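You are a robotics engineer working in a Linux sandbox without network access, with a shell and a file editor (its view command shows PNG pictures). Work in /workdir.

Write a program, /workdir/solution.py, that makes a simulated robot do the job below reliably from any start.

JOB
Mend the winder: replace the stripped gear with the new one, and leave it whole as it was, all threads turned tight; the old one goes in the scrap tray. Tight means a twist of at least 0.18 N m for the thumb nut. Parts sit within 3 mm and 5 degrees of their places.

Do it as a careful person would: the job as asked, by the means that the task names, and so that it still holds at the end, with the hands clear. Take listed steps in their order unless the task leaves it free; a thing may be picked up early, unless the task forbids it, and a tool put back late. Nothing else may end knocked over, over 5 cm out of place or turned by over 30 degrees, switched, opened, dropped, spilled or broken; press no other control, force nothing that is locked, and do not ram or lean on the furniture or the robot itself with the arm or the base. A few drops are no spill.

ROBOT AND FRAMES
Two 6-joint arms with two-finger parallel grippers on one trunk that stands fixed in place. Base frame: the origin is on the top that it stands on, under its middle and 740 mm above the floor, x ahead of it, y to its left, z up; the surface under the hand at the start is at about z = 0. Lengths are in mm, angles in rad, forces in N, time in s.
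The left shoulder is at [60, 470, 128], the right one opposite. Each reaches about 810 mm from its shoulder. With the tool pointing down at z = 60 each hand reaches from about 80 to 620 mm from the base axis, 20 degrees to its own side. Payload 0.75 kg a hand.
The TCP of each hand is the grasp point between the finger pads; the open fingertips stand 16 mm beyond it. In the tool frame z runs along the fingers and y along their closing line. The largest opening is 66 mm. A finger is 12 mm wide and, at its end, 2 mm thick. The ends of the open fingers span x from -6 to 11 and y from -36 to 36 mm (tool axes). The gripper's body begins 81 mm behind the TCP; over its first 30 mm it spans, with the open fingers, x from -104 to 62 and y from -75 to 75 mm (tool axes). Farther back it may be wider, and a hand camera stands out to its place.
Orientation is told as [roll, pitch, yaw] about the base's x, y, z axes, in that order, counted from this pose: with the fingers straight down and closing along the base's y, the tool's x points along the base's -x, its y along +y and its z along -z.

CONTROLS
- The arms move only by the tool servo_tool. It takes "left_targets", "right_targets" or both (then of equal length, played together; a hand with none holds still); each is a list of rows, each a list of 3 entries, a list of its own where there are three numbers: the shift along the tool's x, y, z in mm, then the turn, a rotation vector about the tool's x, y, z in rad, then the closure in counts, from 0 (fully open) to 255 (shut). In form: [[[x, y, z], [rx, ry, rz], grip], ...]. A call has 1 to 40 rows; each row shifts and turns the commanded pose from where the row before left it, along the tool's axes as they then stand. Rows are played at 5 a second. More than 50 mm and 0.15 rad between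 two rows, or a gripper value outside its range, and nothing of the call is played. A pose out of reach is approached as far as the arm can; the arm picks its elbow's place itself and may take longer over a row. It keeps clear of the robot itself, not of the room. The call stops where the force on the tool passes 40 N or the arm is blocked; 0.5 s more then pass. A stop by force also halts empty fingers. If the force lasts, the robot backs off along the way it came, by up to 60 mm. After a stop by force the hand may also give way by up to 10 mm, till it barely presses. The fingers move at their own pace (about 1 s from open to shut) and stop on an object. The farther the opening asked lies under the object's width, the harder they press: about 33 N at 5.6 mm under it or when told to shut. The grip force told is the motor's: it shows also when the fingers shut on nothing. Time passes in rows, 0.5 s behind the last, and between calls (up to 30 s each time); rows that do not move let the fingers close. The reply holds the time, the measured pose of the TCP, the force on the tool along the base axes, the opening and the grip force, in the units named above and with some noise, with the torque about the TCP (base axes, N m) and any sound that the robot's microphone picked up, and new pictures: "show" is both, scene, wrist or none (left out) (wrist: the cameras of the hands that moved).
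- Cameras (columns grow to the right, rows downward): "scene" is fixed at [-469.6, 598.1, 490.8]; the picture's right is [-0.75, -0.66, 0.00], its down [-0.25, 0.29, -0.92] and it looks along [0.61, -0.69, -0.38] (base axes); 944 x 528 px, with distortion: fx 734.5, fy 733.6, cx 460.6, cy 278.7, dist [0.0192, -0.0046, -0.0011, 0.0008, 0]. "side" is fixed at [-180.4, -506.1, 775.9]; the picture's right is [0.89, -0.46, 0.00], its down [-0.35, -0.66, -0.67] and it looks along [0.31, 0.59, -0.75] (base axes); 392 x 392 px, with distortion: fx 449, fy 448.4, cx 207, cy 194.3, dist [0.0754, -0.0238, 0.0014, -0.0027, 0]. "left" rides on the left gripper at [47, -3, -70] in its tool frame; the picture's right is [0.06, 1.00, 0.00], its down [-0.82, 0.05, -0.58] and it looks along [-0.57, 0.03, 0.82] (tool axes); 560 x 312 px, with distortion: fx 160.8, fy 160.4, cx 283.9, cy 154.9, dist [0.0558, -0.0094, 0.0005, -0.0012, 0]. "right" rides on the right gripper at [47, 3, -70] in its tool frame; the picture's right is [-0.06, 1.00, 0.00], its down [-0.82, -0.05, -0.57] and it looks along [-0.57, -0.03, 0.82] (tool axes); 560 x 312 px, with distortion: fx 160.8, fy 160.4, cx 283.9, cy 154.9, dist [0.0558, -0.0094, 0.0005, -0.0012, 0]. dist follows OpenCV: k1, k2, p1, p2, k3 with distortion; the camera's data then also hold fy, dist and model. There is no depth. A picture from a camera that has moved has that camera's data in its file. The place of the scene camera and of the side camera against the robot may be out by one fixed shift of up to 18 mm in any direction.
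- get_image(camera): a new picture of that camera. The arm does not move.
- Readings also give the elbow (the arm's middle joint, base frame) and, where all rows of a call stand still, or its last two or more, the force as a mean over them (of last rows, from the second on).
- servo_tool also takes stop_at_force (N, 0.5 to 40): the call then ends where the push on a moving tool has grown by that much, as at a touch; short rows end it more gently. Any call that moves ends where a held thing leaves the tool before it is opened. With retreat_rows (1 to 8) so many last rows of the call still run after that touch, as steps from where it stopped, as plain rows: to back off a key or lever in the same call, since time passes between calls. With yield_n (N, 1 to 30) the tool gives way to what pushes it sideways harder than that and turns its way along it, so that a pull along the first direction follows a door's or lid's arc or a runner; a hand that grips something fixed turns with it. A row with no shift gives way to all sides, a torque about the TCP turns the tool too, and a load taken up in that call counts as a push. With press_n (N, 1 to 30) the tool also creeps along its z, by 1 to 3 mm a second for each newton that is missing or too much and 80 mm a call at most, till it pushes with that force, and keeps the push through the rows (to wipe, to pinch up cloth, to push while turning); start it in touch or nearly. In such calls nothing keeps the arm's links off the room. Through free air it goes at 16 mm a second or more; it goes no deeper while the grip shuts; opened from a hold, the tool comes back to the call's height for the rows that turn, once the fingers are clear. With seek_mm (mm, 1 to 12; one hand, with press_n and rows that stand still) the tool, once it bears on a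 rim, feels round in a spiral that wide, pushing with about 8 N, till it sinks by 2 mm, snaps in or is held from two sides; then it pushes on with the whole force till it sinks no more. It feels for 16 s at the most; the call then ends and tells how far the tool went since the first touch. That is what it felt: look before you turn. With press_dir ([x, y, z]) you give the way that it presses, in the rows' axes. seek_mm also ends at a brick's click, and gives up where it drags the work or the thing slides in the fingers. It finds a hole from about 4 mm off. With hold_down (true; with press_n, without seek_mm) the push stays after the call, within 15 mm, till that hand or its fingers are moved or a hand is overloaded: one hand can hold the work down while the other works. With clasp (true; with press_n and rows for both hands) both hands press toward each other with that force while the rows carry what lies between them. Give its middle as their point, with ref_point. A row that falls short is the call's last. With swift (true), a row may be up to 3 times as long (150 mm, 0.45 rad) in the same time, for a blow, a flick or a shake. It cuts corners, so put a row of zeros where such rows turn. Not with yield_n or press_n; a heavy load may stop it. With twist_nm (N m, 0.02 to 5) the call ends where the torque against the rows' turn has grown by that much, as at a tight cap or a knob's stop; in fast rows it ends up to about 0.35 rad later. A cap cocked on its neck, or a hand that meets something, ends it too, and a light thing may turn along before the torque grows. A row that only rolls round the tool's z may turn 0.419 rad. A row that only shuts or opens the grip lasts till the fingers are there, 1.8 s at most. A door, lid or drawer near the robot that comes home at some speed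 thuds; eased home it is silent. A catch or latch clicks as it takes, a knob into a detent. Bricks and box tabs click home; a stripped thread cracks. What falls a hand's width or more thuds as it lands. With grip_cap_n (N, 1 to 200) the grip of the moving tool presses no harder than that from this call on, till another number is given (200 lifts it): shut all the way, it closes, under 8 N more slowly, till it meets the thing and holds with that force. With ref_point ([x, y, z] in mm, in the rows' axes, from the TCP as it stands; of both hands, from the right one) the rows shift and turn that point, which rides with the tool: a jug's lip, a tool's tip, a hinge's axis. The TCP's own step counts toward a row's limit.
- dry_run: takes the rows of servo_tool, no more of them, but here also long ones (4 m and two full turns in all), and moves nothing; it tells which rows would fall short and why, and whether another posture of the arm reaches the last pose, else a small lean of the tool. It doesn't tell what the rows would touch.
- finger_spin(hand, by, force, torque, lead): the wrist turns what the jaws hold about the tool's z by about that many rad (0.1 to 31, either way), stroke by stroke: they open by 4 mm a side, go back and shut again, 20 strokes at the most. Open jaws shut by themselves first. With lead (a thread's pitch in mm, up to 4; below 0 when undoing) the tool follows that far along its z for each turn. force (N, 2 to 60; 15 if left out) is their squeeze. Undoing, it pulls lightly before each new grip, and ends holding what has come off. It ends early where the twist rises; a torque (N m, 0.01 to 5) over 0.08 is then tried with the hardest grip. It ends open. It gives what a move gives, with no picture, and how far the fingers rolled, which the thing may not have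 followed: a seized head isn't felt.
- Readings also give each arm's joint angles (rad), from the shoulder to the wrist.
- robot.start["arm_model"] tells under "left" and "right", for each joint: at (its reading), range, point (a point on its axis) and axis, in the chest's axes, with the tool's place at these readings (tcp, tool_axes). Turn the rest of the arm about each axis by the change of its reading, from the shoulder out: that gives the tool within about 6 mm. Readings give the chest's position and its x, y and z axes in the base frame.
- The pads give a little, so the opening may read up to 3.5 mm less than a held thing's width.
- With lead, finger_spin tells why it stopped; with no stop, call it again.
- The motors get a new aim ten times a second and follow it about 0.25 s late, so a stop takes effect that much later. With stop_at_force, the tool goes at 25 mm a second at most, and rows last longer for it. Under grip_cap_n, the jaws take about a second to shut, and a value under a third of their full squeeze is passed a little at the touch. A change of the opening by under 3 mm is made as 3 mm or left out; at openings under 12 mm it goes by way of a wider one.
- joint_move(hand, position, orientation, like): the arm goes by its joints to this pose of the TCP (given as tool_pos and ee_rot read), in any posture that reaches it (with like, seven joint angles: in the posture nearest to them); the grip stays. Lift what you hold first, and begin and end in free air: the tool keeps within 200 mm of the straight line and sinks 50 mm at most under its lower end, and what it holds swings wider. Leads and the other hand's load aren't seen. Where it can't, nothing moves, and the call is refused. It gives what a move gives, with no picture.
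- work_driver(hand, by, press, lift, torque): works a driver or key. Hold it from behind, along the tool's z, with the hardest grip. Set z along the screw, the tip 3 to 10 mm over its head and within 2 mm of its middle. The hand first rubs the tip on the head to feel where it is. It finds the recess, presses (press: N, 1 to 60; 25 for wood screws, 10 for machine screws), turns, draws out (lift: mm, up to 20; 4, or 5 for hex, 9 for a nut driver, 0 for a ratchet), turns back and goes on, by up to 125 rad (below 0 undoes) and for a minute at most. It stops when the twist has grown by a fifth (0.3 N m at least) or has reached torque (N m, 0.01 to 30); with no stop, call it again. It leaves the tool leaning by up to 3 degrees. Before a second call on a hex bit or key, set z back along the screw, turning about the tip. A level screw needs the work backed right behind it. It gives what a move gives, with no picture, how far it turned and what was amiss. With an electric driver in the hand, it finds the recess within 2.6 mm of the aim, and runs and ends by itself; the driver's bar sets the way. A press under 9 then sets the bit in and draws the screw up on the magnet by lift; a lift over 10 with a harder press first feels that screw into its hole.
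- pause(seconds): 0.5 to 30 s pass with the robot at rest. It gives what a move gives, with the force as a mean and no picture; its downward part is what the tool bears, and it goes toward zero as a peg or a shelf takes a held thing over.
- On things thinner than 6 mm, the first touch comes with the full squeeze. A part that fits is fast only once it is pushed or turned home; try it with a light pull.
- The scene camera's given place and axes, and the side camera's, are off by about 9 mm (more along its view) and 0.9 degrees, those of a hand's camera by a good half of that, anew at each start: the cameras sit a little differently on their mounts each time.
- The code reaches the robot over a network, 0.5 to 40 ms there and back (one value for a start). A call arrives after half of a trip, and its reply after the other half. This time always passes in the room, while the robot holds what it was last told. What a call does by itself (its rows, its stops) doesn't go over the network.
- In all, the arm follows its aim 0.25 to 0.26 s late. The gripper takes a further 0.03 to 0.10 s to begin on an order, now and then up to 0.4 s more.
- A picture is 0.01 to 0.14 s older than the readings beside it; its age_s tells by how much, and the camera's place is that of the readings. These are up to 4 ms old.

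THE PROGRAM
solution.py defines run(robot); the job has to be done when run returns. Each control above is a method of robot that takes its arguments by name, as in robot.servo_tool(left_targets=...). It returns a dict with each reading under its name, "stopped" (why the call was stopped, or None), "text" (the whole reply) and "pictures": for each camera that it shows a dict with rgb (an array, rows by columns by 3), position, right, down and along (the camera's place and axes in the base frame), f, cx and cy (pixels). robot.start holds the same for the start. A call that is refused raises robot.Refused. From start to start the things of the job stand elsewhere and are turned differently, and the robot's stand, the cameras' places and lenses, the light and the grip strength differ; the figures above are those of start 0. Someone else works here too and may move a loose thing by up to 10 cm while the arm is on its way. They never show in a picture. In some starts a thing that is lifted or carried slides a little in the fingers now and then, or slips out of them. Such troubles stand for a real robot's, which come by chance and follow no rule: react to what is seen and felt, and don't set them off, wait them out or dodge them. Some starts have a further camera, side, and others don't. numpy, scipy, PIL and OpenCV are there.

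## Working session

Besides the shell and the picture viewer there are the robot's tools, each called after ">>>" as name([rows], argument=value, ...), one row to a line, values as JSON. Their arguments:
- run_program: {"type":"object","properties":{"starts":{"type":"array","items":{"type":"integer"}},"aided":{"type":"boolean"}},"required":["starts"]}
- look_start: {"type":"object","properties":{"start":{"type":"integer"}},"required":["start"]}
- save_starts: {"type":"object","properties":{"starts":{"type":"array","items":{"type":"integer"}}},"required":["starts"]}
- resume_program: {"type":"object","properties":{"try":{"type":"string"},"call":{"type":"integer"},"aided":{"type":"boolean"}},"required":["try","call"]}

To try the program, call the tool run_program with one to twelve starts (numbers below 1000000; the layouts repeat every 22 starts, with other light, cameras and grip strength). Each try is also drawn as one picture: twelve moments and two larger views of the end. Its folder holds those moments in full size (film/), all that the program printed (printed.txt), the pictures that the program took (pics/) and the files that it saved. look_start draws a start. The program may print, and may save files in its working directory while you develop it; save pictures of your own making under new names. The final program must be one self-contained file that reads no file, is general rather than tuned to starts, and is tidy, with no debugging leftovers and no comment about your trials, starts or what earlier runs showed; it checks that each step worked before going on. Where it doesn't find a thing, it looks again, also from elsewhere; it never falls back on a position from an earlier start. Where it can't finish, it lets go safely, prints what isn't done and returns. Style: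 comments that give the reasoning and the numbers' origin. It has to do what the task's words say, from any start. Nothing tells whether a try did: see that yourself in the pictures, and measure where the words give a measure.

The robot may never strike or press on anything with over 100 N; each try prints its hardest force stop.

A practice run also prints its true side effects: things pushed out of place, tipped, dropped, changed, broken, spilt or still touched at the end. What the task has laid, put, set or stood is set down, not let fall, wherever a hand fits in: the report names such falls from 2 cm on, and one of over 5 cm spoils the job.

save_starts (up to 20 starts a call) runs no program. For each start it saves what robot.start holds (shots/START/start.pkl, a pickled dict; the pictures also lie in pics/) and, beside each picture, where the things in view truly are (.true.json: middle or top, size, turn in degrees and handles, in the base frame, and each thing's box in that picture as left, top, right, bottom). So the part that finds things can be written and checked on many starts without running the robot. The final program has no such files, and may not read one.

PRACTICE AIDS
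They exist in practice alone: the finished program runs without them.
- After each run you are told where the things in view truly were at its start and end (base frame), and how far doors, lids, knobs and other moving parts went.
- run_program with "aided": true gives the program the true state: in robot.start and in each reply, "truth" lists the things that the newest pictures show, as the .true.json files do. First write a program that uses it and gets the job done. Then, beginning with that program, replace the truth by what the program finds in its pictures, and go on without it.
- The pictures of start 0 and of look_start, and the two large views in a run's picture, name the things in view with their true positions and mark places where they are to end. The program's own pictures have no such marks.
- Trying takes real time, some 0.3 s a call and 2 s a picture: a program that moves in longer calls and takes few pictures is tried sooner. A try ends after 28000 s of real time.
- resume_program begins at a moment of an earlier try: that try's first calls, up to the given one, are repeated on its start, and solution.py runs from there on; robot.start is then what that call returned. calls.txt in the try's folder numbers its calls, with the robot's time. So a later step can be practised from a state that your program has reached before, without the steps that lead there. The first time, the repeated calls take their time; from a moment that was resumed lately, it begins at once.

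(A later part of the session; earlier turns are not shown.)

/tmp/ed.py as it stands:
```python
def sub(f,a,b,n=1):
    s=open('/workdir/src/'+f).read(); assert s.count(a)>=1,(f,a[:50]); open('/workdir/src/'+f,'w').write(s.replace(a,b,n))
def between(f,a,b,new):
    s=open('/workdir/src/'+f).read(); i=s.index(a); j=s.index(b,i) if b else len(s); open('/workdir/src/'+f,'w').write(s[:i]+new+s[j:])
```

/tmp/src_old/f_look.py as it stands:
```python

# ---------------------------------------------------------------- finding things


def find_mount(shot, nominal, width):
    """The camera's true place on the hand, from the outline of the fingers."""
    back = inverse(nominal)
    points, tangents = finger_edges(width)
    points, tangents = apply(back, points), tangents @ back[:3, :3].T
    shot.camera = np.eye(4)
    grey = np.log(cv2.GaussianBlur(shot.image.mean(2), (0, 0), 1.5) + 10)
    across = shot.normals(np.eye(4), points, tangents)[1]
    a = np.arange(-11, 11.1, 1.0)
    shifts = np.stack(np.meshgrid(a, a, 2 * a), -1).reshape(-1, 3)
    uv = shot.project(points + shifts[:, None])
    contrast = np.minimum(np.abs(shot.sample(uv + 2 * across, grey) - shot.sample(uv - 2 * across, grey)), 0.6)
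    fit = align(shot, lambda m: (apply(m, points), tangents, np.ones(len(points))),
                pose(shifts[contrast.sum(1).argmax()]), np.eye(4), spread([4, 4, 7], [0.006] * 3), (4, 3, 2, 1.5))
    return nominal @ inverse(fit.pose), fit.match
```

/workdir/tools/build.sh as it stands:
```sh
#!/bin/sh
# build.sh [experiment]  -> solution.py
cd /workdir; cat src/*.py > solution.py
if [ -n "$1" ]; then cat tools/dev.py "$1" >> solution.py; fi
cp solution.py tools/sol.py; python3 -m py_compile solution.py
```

View /tmp/a.png

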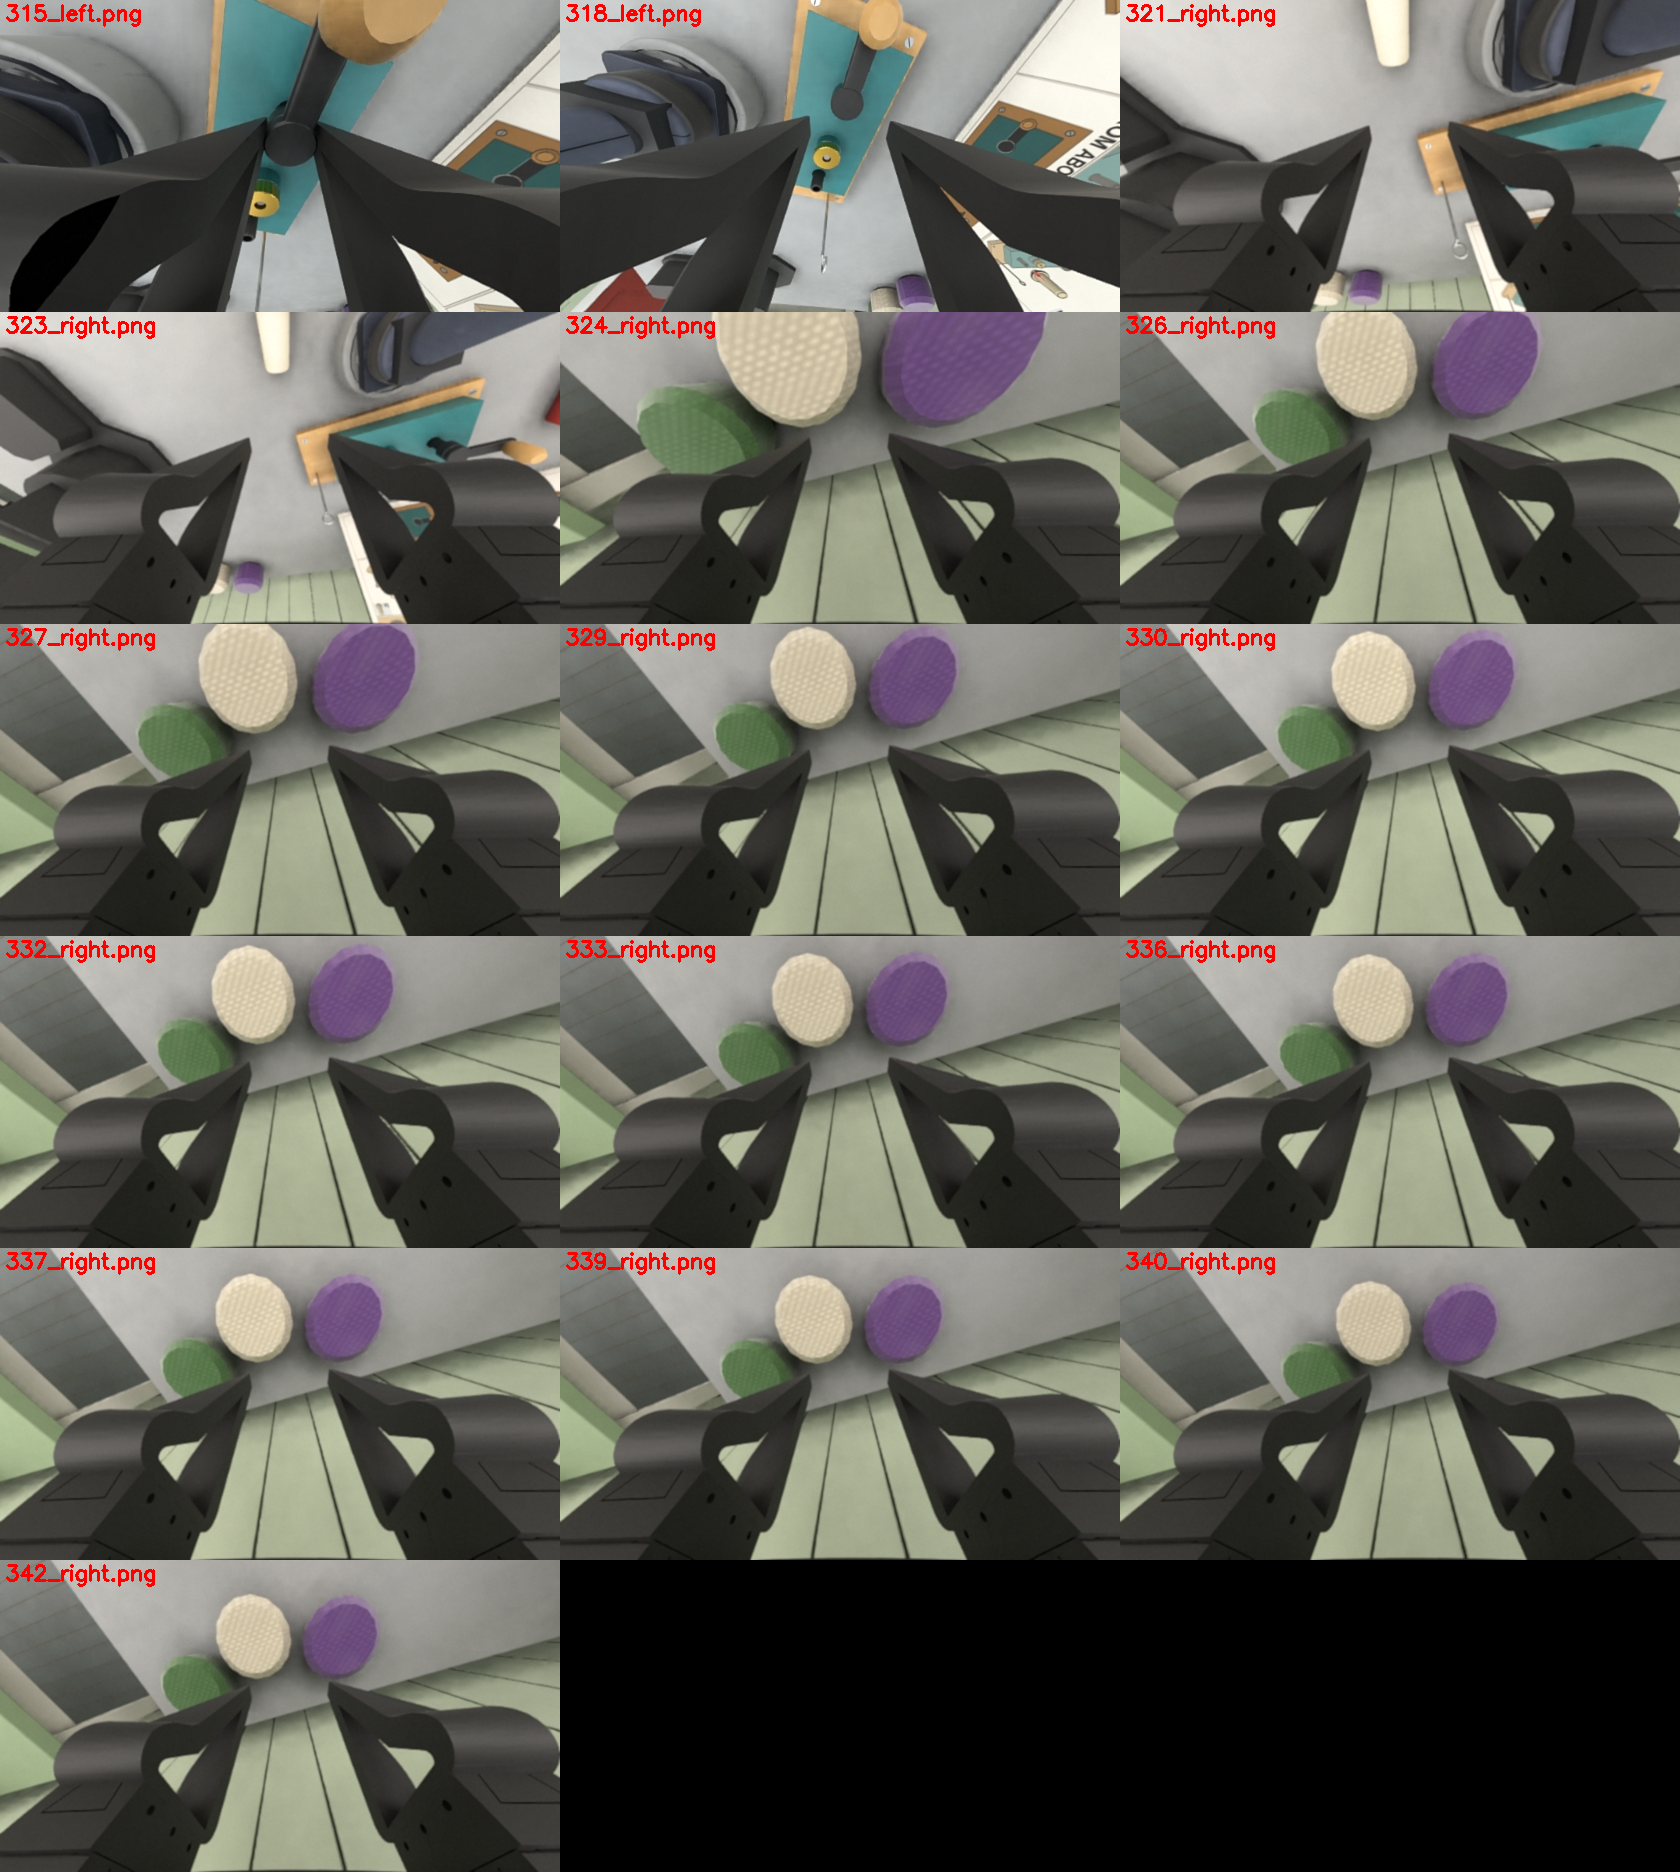

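```bash
cd /workdir; cp solution.py /tmp/solution_v037.py; cp -r src /tmp/src_v037; cat tools/dev.py; cat /tmp/e0.py; cat tools/replay.py; cat tools/tr.sh; cat tools/ed.py
```

```text
# ======== development harness ========
import pickle, time, sys, io, traceback, gzip
np.set_printoptions(precision=2, suppress=True, linewidth=200)
LOG=[]; RESUME=None; QUIET=[False]; GUARD=False; TRACE=[]; STOP_AFTER=None; JOB=[]
def pack(o):
    o=dict(o)
    if o.get('pictures'): o['pictures']={c:dict(p,rgb=cv2.imencode('.png',p['rgb'])[1]) for c,p in o['pictures'].items()}
    return o
def unpack(o):
    o=dict(o)
    if o.get('pictures'): o['pictures']={c:dict(p,rgb=cv2.imdecode(p['rgb'],1) if p['rgb'].ndim<3 else p['rgb']) for c,p in o['pictures'].items()}
    return o
class Spy:
    def __init__(s,robot):
        s._r=robot; s._old=pickle.load(open('/workdir/runs/%s/log.pkl'%RESUME[0],'rb'))[:RESUME[1]+1] if RESUME else []
        s.start=unpack(s._old[0]['out']) if s._old else robot.start; s.Refused=robot.Refused; s.truth={}; s._see(s.start); LOG.append(dict(name='start',out=pack(s.start),args={})); QUIET[0]=bool(s._old)
    def _see(s,o):
        for t in o.get('truth',[]): s.truth[t['name']]=dict(t,call=len(LOG))
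    def __getattr__(s,n):
        def f(*a,**k):
            i=len(LOG)
            if i<len(s._old):
                e=s._old[i]; o=unpack(e['out']); assert e['name']==n,('replay',i,n,e['name'])
                for h in('left_targets','right_targets'):
                    if h in k:
                        d=np.abs(np.sum([r[0] for r in k[h]],0)-np.sum([r[0] for r in e['args'][h]],0)).max()
                        if d>.3: TRACE.append('replay differs %d %.1f'%(i,d))
            else:
                QUIET[0]=False
                try: o=getattr(s._r,n)(*a,**k)
                except s.Refused as e: say('REFUSED',n,e); raise
            s._see(o); LOG.append(dict(name=n,args=k,out=pack(o)))
            for l in o['text'].split('\n'):
                if l and not l.startswith(('t:','left','right','chest','taken','stops so far')): say('  >',l[:300])
            return o
        return f
def say(*a):
    b=io.StringIO(); print(f'[{len(LOG)-1}]',*a,file=b,end=''); TRACE.append(b.getvalue())
def note(**k): LOG[-1].setdefault('notes',[]).append(k)
def brief(m): return 'None' if m is None else '%s yaw %.1f tilt %.1f'%(m[:3,3].round(1),np.degrees(yaw_of(m)),np.degrees(tilt_of(m)))
NAMES={'cover':'gear cover'}
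def truth_of(thing):
    j=JOB[0]; T=j.robot.truth; t=T.get(NAMES.get(thing.name,thing.name))
    if not t or t['call']!=len(LOG)-1 or 'centre' not in t: return ''
    if len(JOB)<2: JOB.append(np.r_[[x for x in LOG[0]['out']['truth'] if x['name']=='thumb nut'][0]['centre'][:2],0])
    return '| TRUE %s yaw %.0f tilt %.0f z %s'%(np.array(t['centre'])-JOB[1],wrap(t['yaw']+90,360),t['tilt'],t['foot_top_z'])
def wrapm(cls,name,after=None,before=None):
    f=getattr(cls,name) if cls else globals()[name]
    def g(*a,**k):
        if before: before(*a,**k)
        t0=time.process_time(); r=f(*a,**k); CPU[name]=CPU.get(name,0)+time.process_time()-t0
        if after: after(r,*a,**k)
        return r
    if cls: setattr(cls,name,g)
    else: globals()[name]=g
CPU={}; FIT=[None]; H0=[None]
def _al(r,*a,**k): FIT[0]=r
wrapm(None,'align',_al); wrapm(None,'align_thing',_al)
def _fb(s,arm,*a,**k): H0[0]=arm.hand(); FIT[0]=None
def _fa(r,s,arm,shot,**k):
    h=arm.hand(); f=FIT[0]
    say('fix',arm.side[0],r,'%.2f/%d'%(f.match,f.count) if f else '-','hand',h[:3,3].round(1),'yaw %.2f'%yaw_of(h),'moved',(h[:3,3]-H0[0][:3,3]).round(1),'%.1fdeg'%np.degrees(np.linalg.norm(untwist(inverse(h)@H0[0])[3:])))
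    note(camera=shot.camera,hand=h,mount=arm.mount,width=arm.width,side=arm.side,poses={t.name:t.pose for t in s.known()},marks=[t.name for t in s.known() if t.landmark],held=arm.held and arm.held.name,grasp=arm.grasp,base=s.base)
wrapm(Scene,'fix',_fa,_fb)
FITS=[]
wrapm(Scene,'fit',lambda r,*a:FITS.append(r))
def _loc(r,s,arm,shot,t):
    f=max(FITS,key=lambda f:f.match,default=None)
    say('  track',t.name,r,' '.join('%.2f/%d'%(x.match,x.count) for x in FITS),brief(t.pose if r else f and f.pose),truth_of(t))
    if f: note(track=t.name,pose=f.pose,ok=r)
wrapm(Scene,'locate',_loc,lambda *a:FITS.clear())
wrapm(View,'find',lambda r,s,t,f:say('  find',t.name,[('%.2f'%v,w[:3,3].round().tolist(),round(np.degrees(tilt_of(w)))) for v,w in r[:4]]))
wrapm(Scene,'check_grasp',lambda r,s,arm,shot:(say('  grasp',arm.held.name,'%.2f'%FIT[0].match,'in hand',arm.grasp[:3,3].round(1),'lean',np.degrees(arm.grasp[:2,2]).round(1),'w',arm.width,'load',brief(arm.load()),truth_of(arm.held)),note(track=arm.held.name,pose=arm.load(),ok=True)))
def st(arm): return 'hand %s yaw %.2f w %.1f F %s Tz %.2f'%(arm.hand()[:3,3].round(1),yaw_of(arm.hand()),arm.width,arm.force,arm.torque[2])+(' load %s'%arm.load()[:3,3].round(1) if arm.held else '')
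wrapm(Arm,'settle',lambda r,s,g,*a,**k:say('settle %.1f'%r,st(s)))
wrapm(Arm,'move',lambda r,s,*g,**k:say('move',len(g),'miss',(s.hand()[:3,3]-g[-1][:3,3]).round(1),st(s)))
wrapm(Arm,'roll',lambda r,s,a,*b,**k:say('roll %.2f'%a,r,st(s)))
wrapm(Arm,'bear_down',lambda r,s,a:say('bear',a,st(s))); wrapm(Arm,'touch',lambda r,s,a:say('touch %.1f'%a,st(s)))
wrapm(Arm,'move_fingers',lambda r,s,a,**k:say('fingers',a,'gf',s.reply[s.side+'_grasp_force'],st(s)))
for n in('choose_grip','choose_route','choose_viewpoint','choose_turn'): wrapm(None,n)
wrapm(None,'choose_spot',lambda r,s,arms,p,*a:say('spot',p.name,brief(r)))
wrapm(Arm,'dip',lambda r,s,a:say('dip %.1f'%a,st(s)))
wrapm(Arm,'seek',lambda r,s,*a:say('seek',st(s)))
wrapm(Arm,'sync',lambda r,s:say('sync',st(s)))
wrapm(Arm,'relax',lambda r,s:say('relax',st(s)))
wrapm(None,'find_mount',lambda r,s,nom,w:say('mount',r[:3,3]))
class Enough(BaseException): pass
def _step(s,name,step):
    say('=====',name,'t=%.0f'%s.arm.reply['t'])
    if STOP_AFTER and name.startswith(STOP_AFTER): raise Enough
wrapm(Job,'attempt',None,_step)
wrapm(Job,'__init__',None,lambda s,r:JOB.append(s))
_print=print
def print(*a,**k):
    if 'file' not in k: say('PRINT',*a); a=('[%d]'%(len(LOG)-1),)+a
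    _print(*a,**k)
_run=run
def run(robot):
    try: (globals().get('main') or _run)(Spy(robot))
    except Enough: pass
    except Exception: print(traceback.format_exc()[-1500:])
    finally:
        say('cpu',{k:round(v,1) for k,v in CPU.items()}); say('band',[a.band.round(3).tolist() for a in JOB[0].arms] if JOB else '')
        pickle.dump(LOG,open('log.pkl','wb')); open('trace.txt','w').write('\n'.join(TRACE)+'\n')

# replay the fixes of a run through the current filter
from show import *
from rebuild import Fake
import builtins
def replay(run,upto=10**9,side=None,verbose=True,hook=None):
    L=loadlog(run); sc=Scene(); T={t.name:t for t in sc.things}; rb=Fake(L[0]['out'])
    arms={s:Arm(rb,s) for s in('left','right')}; ready=set(); first=True; res=[]
    G=globals(); 
    for i,e in enumerate(L[:upto+1]):
        ns=[x for x in e.get('notes',[]) if 'camera' in x]
        if not ns: continue
        n=ns[-1]; a=arms[n['side']]
        if first:
            for b in arms.values(): b.base=n['base']
            first=False
        if side and n['side']!=side: continue
        sc.base=n['base']
        for t in sc.things: t.pose=n['poses'].get(t.name); t.landmark=t.name in n['marks']
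        a.read([x['out'] for x in L[:i+1] if n['side']+'_tool_pos' in x['out']][-1])
        a.held=T.get(n['held']); a.grasp=n['grasp']
        s=Shot(unpack(e['out']['pictures'][n['side']])); h0=a.hand(); FIT.clear()
        if hook: hook(i,sc,a,s)
        ok=sc.fix(a,s,rough=a not in ready)
        if ok: ready.add(a)
        h=a.hand(); f=FIT[-1] if FIT else None
        res.append((i,ok,[(x.match,x.count) for x in FIT],h[:3,3]-h0[:3,3],h[:3,3]-n['hand'][:3,3]))
        if verbose: print(i,a.side[0],ok,' '.join('%.2f/%d'%(x.match,x.count) for x in FIT),'hand',h[:3,3].round(1),'moved',(h[:3,3]-h0[:3,3]).round(1),'%.1fdeg'%np.degrees(np.linalg.norm(untwist(inverse(h)@h0)[3:])),'vs run',(h[:3,3]-n['hand'][:3,3]).round(1),'age',e['out']['pictures'][n['side']].get('age_s'))
    return L,sc,arms,res
import lib
FIT=[]; _al=lib.align
def _w(*a,**k):
    r=_al(*a,**k); FIT.append(r); return r
lib.align=_w
if __name__=='__main__':
    replay(sys.argv[1],int(sys.argv[2]),sys.argv[3] if len(sys.argv)>3 else None)
#!/bin/sh
# tr.sh RUN from to [grep]
awk -v a=$2 -v b=$3 '{n=substr($1,2,length($1)-2)+0; if($1!~/^\[[0-9]+\]$/) n=last; last=n; if(n>=a&&n<=b) print}' /workdir/runs/$1/trace.txt | grep -E "${4:-.}" | sed 's/  */ /g; s/\[ /[/g; s/ \]/]/g' | cut -c1-${W:-200}
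def _p(f): return '/workdir/src/'+f+('' if f.endswith('.py') else '.py')
def sub(f,a,b,n=1):
    s=open(_p(f)).read(); assert s.count(a)>=1,(f,a[:50]); open(_p(f),'w').write(s.replace(a,b,n))
def between(f,a,b,new):
    s=open(_p(f)).read(); i=s.index(a); j=s.index(b,i) if b else len(s); open(_p(f),'w').write(s[:i]+new+s[j:])
```

```bash
cd /workdir; cat src/d_vision.py; grep -n "def make_cone" -A28 src/c_parts.py; grep -n "^class Thing" -A125 src/c_parts.py
```

```text
# ---------------------------------------------------------------- pictures

GOOD_MATCH, SURE_MATCH = 0.5, 0.72  # shares of an outline that lie on edges; chance gives about a quarter


class Shot:
    """One picture with its lens. `camera` is the camera's pose in the world."""

    def __init__(self, picture):
        self.image = picture["rgb"].astype(np.float32)
        self.size = np.array(self.image.shape[1::-1])
        self.focal = np.array([picture["f"], picture.get("fy", picture["f"])], float)
        self.centre = np.array([picture["cx"], picture["cy"]], float)
        self.dist = np.array(picture.get("dist", np.zeros(5)), float)
        axes = np.stack([picture["right"], picture["down"], picture["along"]], 1)
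        self.told = pose(picture["position"], Rotation.from_matrix(axes).as_matrix())
        self.camera = self.told
        self.fixed = False  # whether the winder's outline has confirmed the camera's pose

    def project(self, points):
        """Pixels of points in the camera's frame; far outside for those out of view."""
        z = points[..., 2]
        x, y = points[..., 0] / np.maximum(z, 1e-3), points[..., 1] / np.maximum(z, 1e-3)
        r = np.minimum(x * x + y * y, 5.0)
        k1, k2, p1, p2, k3 = self.dist
        g = 1 + r * (k1 + r * (k2 + r * k3))
        bent = np.stack([x * g + 2 * p1 * x * y + p2 * (r + 2 * x * x),
                         y * g + p1 * (r + 2 * y * y) + 2 * p2 * x * y], -1)
        return np.where((z > 5)[..., None], np.clip(bent * self.focal + self.centre, -1e4, 1e4), -1e4)

    def pixels(self, points):
        return self.project(apply(inverse(self.camera), points))

    def rays(self):
        """The direction in the world of each pixel's line of sight."""
        uv = np.stack(np.meshgrid(*map(np.arange, self.size)), -1).astype(float)
        flat = cv2.undistortPoints(((uv - self.centre) / self.focal).reshape(-1, 1, 2), np.eye(3), self.dist)
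        return unit(np.dstack([flat.reshape(uv.shape), np.ones(uv.shape[:2])])) @ self.camera[:3, :3].T

    def on_plane(self, rays, height):
        """Where lines of sight come down to this height."""
        eye = self.camera[:3, 3]
        return eye + rays * ((height - eye[2]) / np.minimum(rays[..., 2:], -1e-3))

    def inside(self, uv, border=3):
        return ((uv > border) & (uv < self.size - 1 - border)).all(-1)

    def shows(self, points, blockers):
        return self.inside(self.pixels(points)) & ~hidden(self.camera, points, blockers, 0)

    def sample(self, uv, layer=None):
        layer = self.image if layer is None else layer
        uv = np.asarray(uv, np.float32)
        flat = uv.reshape(-1, 2)
        flat = np.vstack([flat, np.zeros((-len(flat) % 512 + 512, 2), np.float32)]).reshape(-1, 512, 2)
        values = cv2.remap(layer, flat, None, cv2.INTER_LINEAR, borderMode=cv2.BORDER_REPLICATE)
        return values.reshape((-1,) + layer.shape[2:])[:uv.size // 2].reshape(uv.shape[:-1] + layer.shape[2:])

    def normals(self, seen_from, points, tangents):
        """Pixels of edge points and the directions across the edges there."""
        uv = self.project(apply(seen_from, points))
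        along = unit(self.project(apply(seen_from, points + 0.1 * tangents)) - uv)
        return uv, np.c_[-along[:, 1], along[:, 0]]

    def find_edges(self, uv, across, reach):
        """Offset and strength of the best colour step within `reach` pixels of each point."""
        s = np.arange(-reach - 1, reach + 1.01, 0.25)
        line = uv[:, None] + s[None, :, None] * across[:, None]
        along = np.c_[-across[:, 1], across[:, 0]][:, None]
        profile = sum(self.sample(line + k * along) for k in (-0.8, 0, 0.8)) / 3
        step = np.linalg.norm(profile[:, 5:] - profile[:, :-5], axis=2)
        s = (s[5:] + s[:-5]) / 2
        peak = (step[:, 1:-1] >= step[:, :-2]) & (step[:, 1:-1] > step[:, 2:])
        merit = np.sqrt(step[:, 1:-1]) * peak * np.exp(-0.5 * (s[1:-1] / reach) ** 2)
        i, k = merit.argmax(1) + 1, np.arange(len(uv))
        a, b, c = step[k, i - 1], step[k, i], step[k, i + 1]
        offset = s[i] + 0.25 * np.clip(0.5 * (a - c) / np.minimum(a - 2 * b + c, -1e-6), -1, 1)
        return offset, b * (merit.max(1) > 0)


def outline(shot, bodies, blockers):
    """The edges of the bodies that show in the shot: world points, tangents, weights."""
    points, tangents, faces = [np.zeros((0, 3))], [np.zeros((0, 3))], [[]]
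    for solids, where in bodies:
        eye = apply(inverse(where), shot.camera[:3, 3])
        for solid in solids:
            for p, t, f in solid.edges(eye):
                points.append(apply(where, p))
                tangents.append(t @ where[:3, :3].T)
                faces.append(f)
    points, tangents, faces = np.vstack(points), np.vstack(tangents), np.concatenate(faces)
    keep = shot.inside(shot.pixels(points))
    keep[keep] = ~(hidden(shot.camera, points[keep], bodies, -0.1)
                   | hidden(shot.camera, points[keep], blockers, 1.5))
    # A crease between two faces of one colour is fainter than a silhouette.
    return points[keep], tangents[keep], np.where(faces[keep] == 1, 1.0, 0.3)


class Fit:
    """A pose found in a picture, its covariance, and the share of the outline that matched."""

    def __init__(self, where, covariance, match, count):
        self.pose, self.covariance, self.match, self.count = where, covariance, match, count


def best_of(fits):
    """The fit with the most evidence for it: a long outline that matches counts for more than a short one."""
    return max(fits, key=lambda fit: (fit.match - 0.4) * fit.count, default=None)


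def preferred(first, other):
    """The first fit, unless the other is clearly better: among many tries, one is a little better by chance."""
    return other if other.match > first.match + 0.06 else first


def likely_shifts(shot, points, tangents, bounds, steps):
    """Of a grid of shifts, the few that lay an outline best on the picture's edges, as poses."""
    logs = np.log(cv2.GaussianBlur(shot.image, (0, 0), 1.5) + 10)
    across = shot.normals(inverse(shot.camera), points, tangents)[1]
    shifts = np.stack(np.meshgrid(*[np.arange(-b, b + 0.1, s) for b, s in zip(bounds, steps)]), -1).reshape(-1, 3)
    uv = shot.pixels(points + shifts[:, None])
    contrast = np.abs(shot.sample(uv + 2 * across, logs) - shot.sample(uv - 2 * across, logs)).max(2)
    merits = np.minimum(contrast, 0.3).sum(1)  # many edges count for more than a few strong ones
    for _ in range(6):
        shift = shifts[merits.argmax()]
        merits[np.linalg.norm((shifts - shift) / steps, axis=1) < 3] = 0
        yield pose(shift)


def align(shot, edges_at, start, prior, covariance, reaches):
    """Move a pose until its outline lies on the picture's edges.

    edges_at(pose) gives the outline in the world. The pose is held near `prior`
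    by `covariance`, which is told in the pose's own axes.
    """
    where, stiffness = start, np.linalg.inv(covariance)
    information, to_camera = stiffness, inverse(shot.camera)
    match, count = 0.0, 0
    for reach in reaches:
        points, tangents, weights = edges_at(where)
        if len(points) < 20:
            return Fit(prior, covariance, 0.0, 0)
        uv, across = shot.normals(to_camera, points, tangents)
        offset, strength = shot.find_edges(uv, across, reach)
        goal, local = uv + offset[:, None] * across, apply(inverse(where), points)
        trust = weights * np.clip((strength - 4) / 20, 0, 1)  # grain makes steps of about 4 grey levels
        for _ in range(3):
            def miss(m):
                return ((shot.project(apply(to_camera @ m, local)) - goal) * across).sum(1)
            r = miss(where)
            slope = np.stack([(miss(where @ twist(d)) - r) / d.sum()
                              for d in np.diag([1e-2] * 3 + [1e-4] * 3)], 1)
            # Neighbouring points err alike, so each counts as good to only 0.6 pixel.
            w = trust / (1 + (r / (0.4 * reach)) ** 2) ** 2 / 0.6 ** 2
            information = stiffness + slope.T @ (slope * w[:, None])
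            pull = slope.T @ (w * r) + stiffness @ untwist(inverse(prior) @ where)
            where = where @ twist(-np.linalg.solve(information, pull))
        count = len(points)
        match = (weights * (strength > 6) * (np.abs(miss(where)) < 0.8)).sum() / weights.sum()
    return Fit(where, np.linalg.inv(information), match, count)


def align_thing(shot, thing, start, freedom, blockers):
    """Align a thing's outline. `freedom` lists the shifts and turns by which it may well be off.

    Edges draw the outline only over a few pixels, so a poor match is tried again from these.
    """
    def fit_from(where):
        return align(shot, lambda m: outline(shot, [(thing.solids, m)], blockers),
                     where, where, freedom.T @ freedom, (4, 2.5, 1.5, 1.5))

    steps = [sign * step for step in freedom for sign in (-1.2, 1.2)
             if np.linalg.norm(apply(twist(step), thing.cloud) - thing.cloud, axis=1).max() > 2]
    best = fit_from(start)
    for _ in range(3):
        if best.match > SURE_MATCH:
            break
        fit, start = max(((fit_from(start @ twist(step)), start @ twist(step)) for step in steps),
                         key=lambda pair: pair[0].match)
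        if preferred(best, fit) is fit:
            best = fit
        elif best.match > GOOD_MATCH:
            break
    return best


127:def make_cone():
128-    solids = [Round((18, 15.2), (15.3, 77.4), "white", rims=(True, False)), Round((15.2, 13.1), (77.4, 81.1), "white"),
129-              Round(27.1, (12.3, 15.3), "white"), Round(13.3, (0, 12.3), "white")]
130-    cone = Part("yarn cone", solids, upright(*SPINDLE_AT, 58), SPINDLE_TOP, 31.5, 54, period=0)
131-    cone.play, cone.loyalty, cone.proud = 20, 8, 5  # white on white, its height is seen least well
132-    cone.may_fall((0, 0, 56), 31.5, (0.92, 0, 0), (1.76, 0, 0))  # on its flange, and its foot or its top
133-    return cone
134-
135-
136-def make_crank():
137-    knob = partial(Round, colour="wood", at=(0, 45))
138-    solids = [Round(11.8, (0, 19.1), "black"), Box((-6.6, 6.6), (9.8, 51), (13.3, 19.1), "black"),
139-              knob((5, 8.45), (19.1, 23.5), rims=(True, False)), knob((8.45, 9.5), (23.5, 42)),
140-              knob((9.5, 6), (42, 47.5), rims=(False, True))]
141-    crank = Part("crank", solids, upright(*DRIVE_AT, 64), DRIVE_TOP, 23.8, 4.5)
142-    crank.grip_yaws = np.radians([-105, -90, -75, 75, 90, 105])  # across its arm
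143-    crank.rests = [crank.lying((-0.3, 0, 0))]  # it cannot stand on its hub, but leans on its arm
144-    crank.may_fall((0, 45, 33), 18.5, (0, 1.52, 0), (0, -1.52, 0), (2.64, 0, 0))
145-    return crank
146-
147-
148-def make_nut():
149-    solids = [Round(13.1, (0, 11.8), "yellow"), Mouth(4.1, 11.8), Mouth(4.1, 0, way=-1)]
150-    nut = Part("thumb nut", solids, upright(0, 0, 58.4), STUD_TOP, 26.4, 3.5, period=0)
151-    nut.play, nut.offset, nut.leeway = 14, 0, (2.2, 4, 0.1)  # it has to lie on the axis of the wrist
152-    nut.may_fall((0, 0, 5.9), 26.4, (1.57, 0, 0))  # upside down it looks no different
153-    return nut
154-
155-
12:class Thing:
13-    """Something on the table. `pose` is None while its place is not known.
14-
15-    `solids` is what the camera sees, `bulk` what the hand must keep away from.
16-    The first solid has the colour by which the thing is looked for. `rests` are
17-    the ways it can lie on a level floor, and it looks alike after a turn by `period`.
18-    """
19-
20-    def __init__(self, name, solids, bulk=None, period=2 * np.pi):
21-        self.name, self.solids, self.period = name, solids, period
22-        self.opaque = solids  # what hides other things
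23-        self.bulk = bulk or [solid for solid in solids if solid.colour]
24-        self.colour = solids[0].colour
25-        self.cloud = np.vstack([solid.cloud() for solid in solids if solid.colour])
26-        self.middle = np.vstack([solid.cloud() for solid in solids if solid.colour == self.colour]).mean(0)
27-        self.radius = np.linalg.norm(self.cloud - self.middle, axis=1).max()
28-        self.rests = [np.eye(4)]
29-        self.pose = self.last_seen = None
30-        self.untouched = True  # then it stands upright on the bare table, even if someone has moved it
31-        self.landmark = False  # whether it is known well enough to tell where a camera is
32-
33-    def lying(self, turn):
34-        """Its pose on the floor when turned by this rotation vector."""
35-        axes = rotation(turn)
36-        return pose((0, 0, -(self.cloud @ axes.T)[:, 2].min()), axes)
37-
38-    def turned_like(self, where, other):
39-        """The pose that looks just like `where` and is turned most nearly like `other`."""
40-        turn = yaw_of(inverse(where) @ other)
41-        return where @ upright(0, 0, 0, turn - (wrap(turn, self.period) if self.period else 0))
42-
43-    def seen_at(self, where):
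44-        self.pose = self.last_seen = where
45-
46-
47-class Part(Thing):
48-    """A part of the winder. Its frame lies at its foot, on the axis by which it is fitted.
49-
50-    Its foot is free of the shafts above the height `free`, and its bore meets them at
51-    `entry`. It is gripped where it is `width` thick, the fingertips `tips` above its foot.
52-    """
53-
54-    def __init__(self, name, solids, home, free, width, tips, period=2 * np.pi):
55-        super().__init__(name, solids, period=period)
56-        self.home, self.tips = home, tips
57-        self.free = self.entry = free
58-        self.waists = [((0, 0, tips + 4), width)] * 2  # the round places by which it is held, upright and fallen
59-        self.play = 16  # of the open fingers round it
60-        self.offset = 2  # the middle of the pads is 2 mm off the TCP
61-        self.leeway = (7, 7, 0.2)  # how far it may slide in the fingers: across them, along them, and in angle
62-        self.hub_top = max(solid.top for solid in solids if isinstance(solid, Round) and not solid.centre.any())
63-        self.grip_yaws = np.radians(np.arange(-180, 180, 15))
64-        self.loyalty = np.inf if period > Teeth.PITCH else 0  # how much merit it is worth to keep its turn
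65-        self.proud = 3  # how far above its place it may be seen when it has been put on
66-        self.snapped = False  # whether it has been heard to snap home since it was last lifted
67-        self.fallen = False
68-
69-    @property
70-    def waist(self):
71-        return self.waists[self.fallen][0]
72-
73-    @property
74-    def width(self):
75-        return self.waists[self.fallen][1]
76-
77-    @property
78-    def opening(self):
79-        return min(self.width + self.play, 66)
80-
81-    def may_fall(self, waist, width, *turns):
82-        """Note the other ways in which it can lie, and where it is gripped then."""
83-        self.waists[1] = (waist, width)
84-        self.rests += [self.lying(turn) for turn in turns]
85-
86-    def seen_at(self, where):
87-        super().seen_at(where)
88-        self.fallen = bool(where[2, :3] @ self.rests[0][2, :3] < np.cos(0.45))
89-
90-    def grips(self):
91-        """Poses of the hand in the part's frame."""
92-        if self.fallen:
93-            return list(self.leaning_grips())
94-        return [hand_at(0, 0, self.tips + 16, yaw) @ pose((-self.offset, 0, 0)) for yaw in self.grip_yaws]
95-
96-    def leaning_grips(self):
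97-        """Grips on the fallen part: the closing line level, the hand leaning with its camera on top."""
98-        x, y, z = self.pose[:3, 2]
99-        floor = apply(self.pose, self.cloud)[:, 2].min()
100-        yaws = np.arctan2(y, x) + np.arange(0, 2 * np.pi, np.pi / 6 if abs(z) > 0.97 else np.pi)
101-        for yaw, lean in itertools.product(yaws, np.radians([0, 15, 30, 38, 45, 52])):
102-            hand = hand_at(*apply(self.pose, self.waist), yaw) @ twist([0, 0, 0, 0, lean, 0]) @ inverse(PADS)
103-            lowest = apply(hand, finger_cloud(0))[:, 2].min()
104-            yield inverse(self.pose) @ raised(hand, max(0, floor + 1 - lowest))
105-
106-    def well_held(self, grasp):
107-        x, _, z = apply(grasp, (0, 0, self.tips)) - (self.offset, 0, 16)
108-        return not self.fallen and bool((np.abs([x, z, np.pi - tilt_of(grasp)]) < self.leeway).all())
109-
110-    def on_shaft(self, where):
111-        return apart(where, self.home) < 4 and where[2, 3] < self.entry + 2 and tilt_of(where) < 0.2
112-
113-
114-def make_frame():
115-    """The winder without its loose parts: plate, shafts, stud and yarn guide."""
116-    plate = Box((-57.5, 57.5), (-124.5, 124.5), (0, 14.5), "wood")  # its outline lies under a chamfer
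117-    axles = [Round(6.85, (27, DRIVE_TOP), at=DRIVE_AT, rims=(False, True)),
118-             Round(6.85, (27, SPINDLE_TOP), at=SPINDLE_AT, rims=(False, True)),
119-             Round(4, (27, PIN_TOP), rims=(False, False)), Round(3, (PIN_TOP, STUD_TOP), rims=(False, True))]
120-    bores = [Bore(4, DRIVE_TOP, DRIVE_AT), Bore(4, SPINDLE_TOP, SPINDLE_AT)]
121-    gears = [Round(36, (PLATE_TOP, 27), at=DRIVE_AT), Round(21, (PLATE_TOP, 27), at=SPINDLE_AT)]
122-    guide = Round(8, (PLATE_TOP, 142), at=GUIDE_AT)  # as thick as the eye on its top
123-    board = Box((-57.5, 57.5), (-124.5, 124.5), (0, PLATE_TOP))
124-    return Thing("winder", [plate] + axles + bores, [board, guide] + axles + gears)
125-
126-
127-def make_cone():
128-    solids = [Round((18, 15.2), (15.3, 77.4), "white", rims=(True, False)), Round((15.2, 13.1), (77.4, 81.1), "white"),
129-              Round(27.1, (12.3, 15.3), "white"), Round(13.3, (0, 12.3), "white")]
130-    cone = Part("yarn cone", solids, upright(*SPINDLE_AT, 58), SPINDLE_TOP, 31.5, 54, period=0)
131-    cone.play, cone.loyalty, cone.proud = 20, 8, 5  # white on white, its height is seen least well
132-    cone.may_fall((0, 0, 56), 31.5, (0.92, 0, 0), (1.76, 0, 0))  # on its flange, and its foot or its top
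133-    return cone
134-
135-
136-def make_crank():
137-    knob = partial(Round, colour="wood", at=(0, 45))
```

```bash
cd /workdir; ls src; grep -n "^class View" -A140 src/f_look.py; tools/build.sh /tmp/e0.py
```

```text
0_head.py
a_math.py
b_shapes.py
c_parts.py
d_vision.py
e_arm.py
f_look.py
g_scene.py
h_plan.py
i_job.py
j_steps.py
43:class View:
44-    """A shot prepared for finding things by the colour and shape of their patch.
45-
46-    `covers` are bodies whose pixels tell nothing; `others` are the remaining known ones.
47-    """
48-
49-    def __init__(self, shot, covers, others):
50-        self.shot, self.covers, self.others = shot, covers, others
51-        self.rays = shot.rays()
52-        self.ground = shot.on_plane(self.rays, 0)
53-        self.open = (np.linalg.norm(self.ground - shot.camera[:3, 3], axis=2) < 900) & ~self.behind(covers)
54-        table = self.open & ~self.behind(others)
55-        self.layers = colour_layers(shot.image, table if table.sum() > 500 else np.ones_like(table))
56-
57-    def behind(self, bodies):
58-        """The pixels that show these bodies, with a margin for their doubtful place."""
59-        coarse = self.ground[1::3, 1::3]
60-        mask = hidden(self.shot.camera, coarse.reshape(-1, 3), bodies, 3).reshape(coarse.shape[:2])
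61-        return cv2.resize(mask.astype(np.float32), tuple(map(int, self.shot.size))) > 0
62-
63-    def share_seen(self, thing, where):
64-        return self.shot.shows(apply(where, thing.cloud), self.covers).mean()
65-
66-    def overlap(self, thing, direction, distance, usable):
67-        """A function of the thing's pose: intersection over union of its patches with the picture's."""
68-        window = usable & (self.rays @ direction > np.cos(np.arctan(1.5 * thing.radius / distance)))
69-        stride = int(np.sqrt(window.sum() / 1500)) + 1
70-        window[np.arange(len(window)) % stride > 0] = False
71-        window[:, np.arange(window.shape[1]) % stride > 0] = False
72-        ends = self.shot.camera[:3, 3] + 2000 * self.rays[window]
73-        solids = [solid for solid in thing.solids if solid.colour]
74-        shown = {solid.colour: self.layers[solid.colour][window] for solid in solids}
75-
76-        def score(where):
77-            back = inverse(where)
78-            eye, local = apply(back, self.shot.camera[:3, 3]), apply(back, ends)
79-            top = np.full(len(ends), -1)
80-            for k in np.argsort([solid.top for solid in solids]):
81-                top[solids[k].blocks(eye, local, 0)] = k
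82-            colours = np.array([solid.colour for solid in solids] + [""])[top]
83-            both = sum(layer[colours == colour].sum() for colour, layer in shown.items())
84-            return both / ((top >= 0).sum() + shown[thing.colour][top < 0].sum() + 1e-6)
85-        return score
86-
87-    def patches(self, thing, usable):
88-        """The direction and rough distance of each patch of the thing's colour and about its size."""
89-        mask = (self.layers[thing.colour] * usable > 0.5).astype(np.uint8)
90-        mask = cv2.morphologyEx(mask, cv2.MORPH_CLOSE, np.ones((3, 3), np.uint8))
91-        count, labels, stats, _ = cv2.connectedComponentsWithStats(mask)
92-        for label in 1 + np.argsort(-stats[1:count, cv2.CC_STAT_AREA])[:8]:
93-            direction = unit(self.rays[labels == label].mean(0))
94-            distance = np.linalg.norm(self.shot.on_plane(direction, 0) - self.shot.camera[:3, 3])
95-            if stats[label, cv2.CC_STAT_AREA] > 0.15 * (self.shot.focal[0] * thing.radius / distance) ** 2:
96-                yield direction, distance
97-
98-    def find(self, thing, starts_for):
99-        """Poses at which the thing may lie, the best first, each with its overlap."""
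100-        colours = {solid.colour for solid in thing.solids if solid.colour}
101-        similar = [([s for s in solids if s.colour in colours], where) for solids, where in self.others]
102-        usable, found = self.open & ~self.behind(similar), []
103-        for direction, distance in self.patches(thing, usable):
104-            score = self.overlap(thing, direction, distance, usable)
105-            starts = starts_for(thing, partial(self.shot.on_plane, direction))
106-            rated = sorted(((score(place @ rest), place, rest) for place, rest in starts), key=lambda item: -item[0])
107-            found += [climb(score, place, rest, thing.radius) for value, place, rest in rated[:4] if value > 0.25]
108-        found = [(value, where) for value, where in found if self.share_seen(thing, where) > 0.4]
109-        return sorted(found, key=lambda pair: -pair[0])
110-
111-
112-def climb(score, place, rest, radius):
113-    """Shift and turn a place on the floor while the score of place @ rest grows."""
114-    best = score(place @ rest)
115-    for step in radius * np.array([0.2, 0.1, 0.05, 0.025]):
116-        moves = [upright(s * step * x, s * step * y, 0, s * step * turn / radius)
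117-                 for x, y, turn in np.eye(3) for s in (-1, 1)]
118-        for _ in range(8):
119-            values = [score(place @ move @ rest) for move in moves]
120-            if max(values) <= best + 1e-4:
121-                break
122-            best, place = max(values), place @ moves[np.argmax(values)]
123-    return best, place @ rest
124-
125-
```

>>> run_program(starts=[110], aided=true)

```text
start 110: the program ran to its end; ended at 655 s after 340 calls; force stops 0; side effects: none; picture: runs/038_start110/film.png
truly, at the start (base frame, mm): drive gear middle [135.0, 60.0, 47.0], turned -90.0 degrees; cone gear middle [135.0, -45.0, 44.0], turned -90.0 degrees; new gear middle [46.0, -242.0, 11.0], turned 80.0 degrees; gear cover middle [135.0, 15.0, 37.0], turned -90.0 degrees; thumb nut middle [135.0, 0.0, 65.0], turned -90.0 degrees; crank middle [135.0, 81.0, 88.0], turned -90.0 degrees; yarn cone middle [135.0, -45.0, 99.0], turned -90.0 degrees; winder scrap top [130.0, 290.0, 4.0], turned -90.0 degrees; leaflet middle [391.0, 130.0, 133.0], turned -86.0 degrees; scrap tray middle [130.0, 290.0, 11.0], turned -90.0 degrees; yarn cake middle [500.0, -400.0, 30.0], turned 180.0 degrees
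truly, at the end (base frame, mm): drive gear middle [135.0, 60.0, 47.0], turned -92.0 degrees; cone gear middle [135.0, -45.0, 44.0], turned -91.0 degrees; new gear middle [135.0, 0.0, 29.0], turned 179.0 degrees; gear cover middle [135.0, 16.0, 37.0], turned -91.0 degrees; thumb nut middle [135.0, 0.0, 65.0], turned -57.0 degrees; crank middle [135.0, 81.0, 88.0], turned -90.0 degrees; yarn cone middle [135.0, -45.0, 99.0], turned -91.0 degrees; stripped gear middle [127.0, 290.0, 15.0], turned 180.0 degrees; winder scrap top [130.0, 290.0, 4.0], turned -90.0 degrees; yarn cake middle [465.0, -505.0, 30.0], turned 180.0 degrees; yarn cake middle [500.0, -400.0, 30.0], turned 180.0 degrees; yarn cake middle [500.0, -610.0, 30.0], turned 180.0 degrees; scrap tray middle [130.0, 290.0, 11.0], turned -90.0 degrees; leaflet middle [391.0, 130.0, 133.0], turned -86.0 degrees
[123] While fitting the new gear: the new gear is not where it was.
[128] While fitting the new gear: no hand can get at the new gear.
[340] The winder is mended.
```

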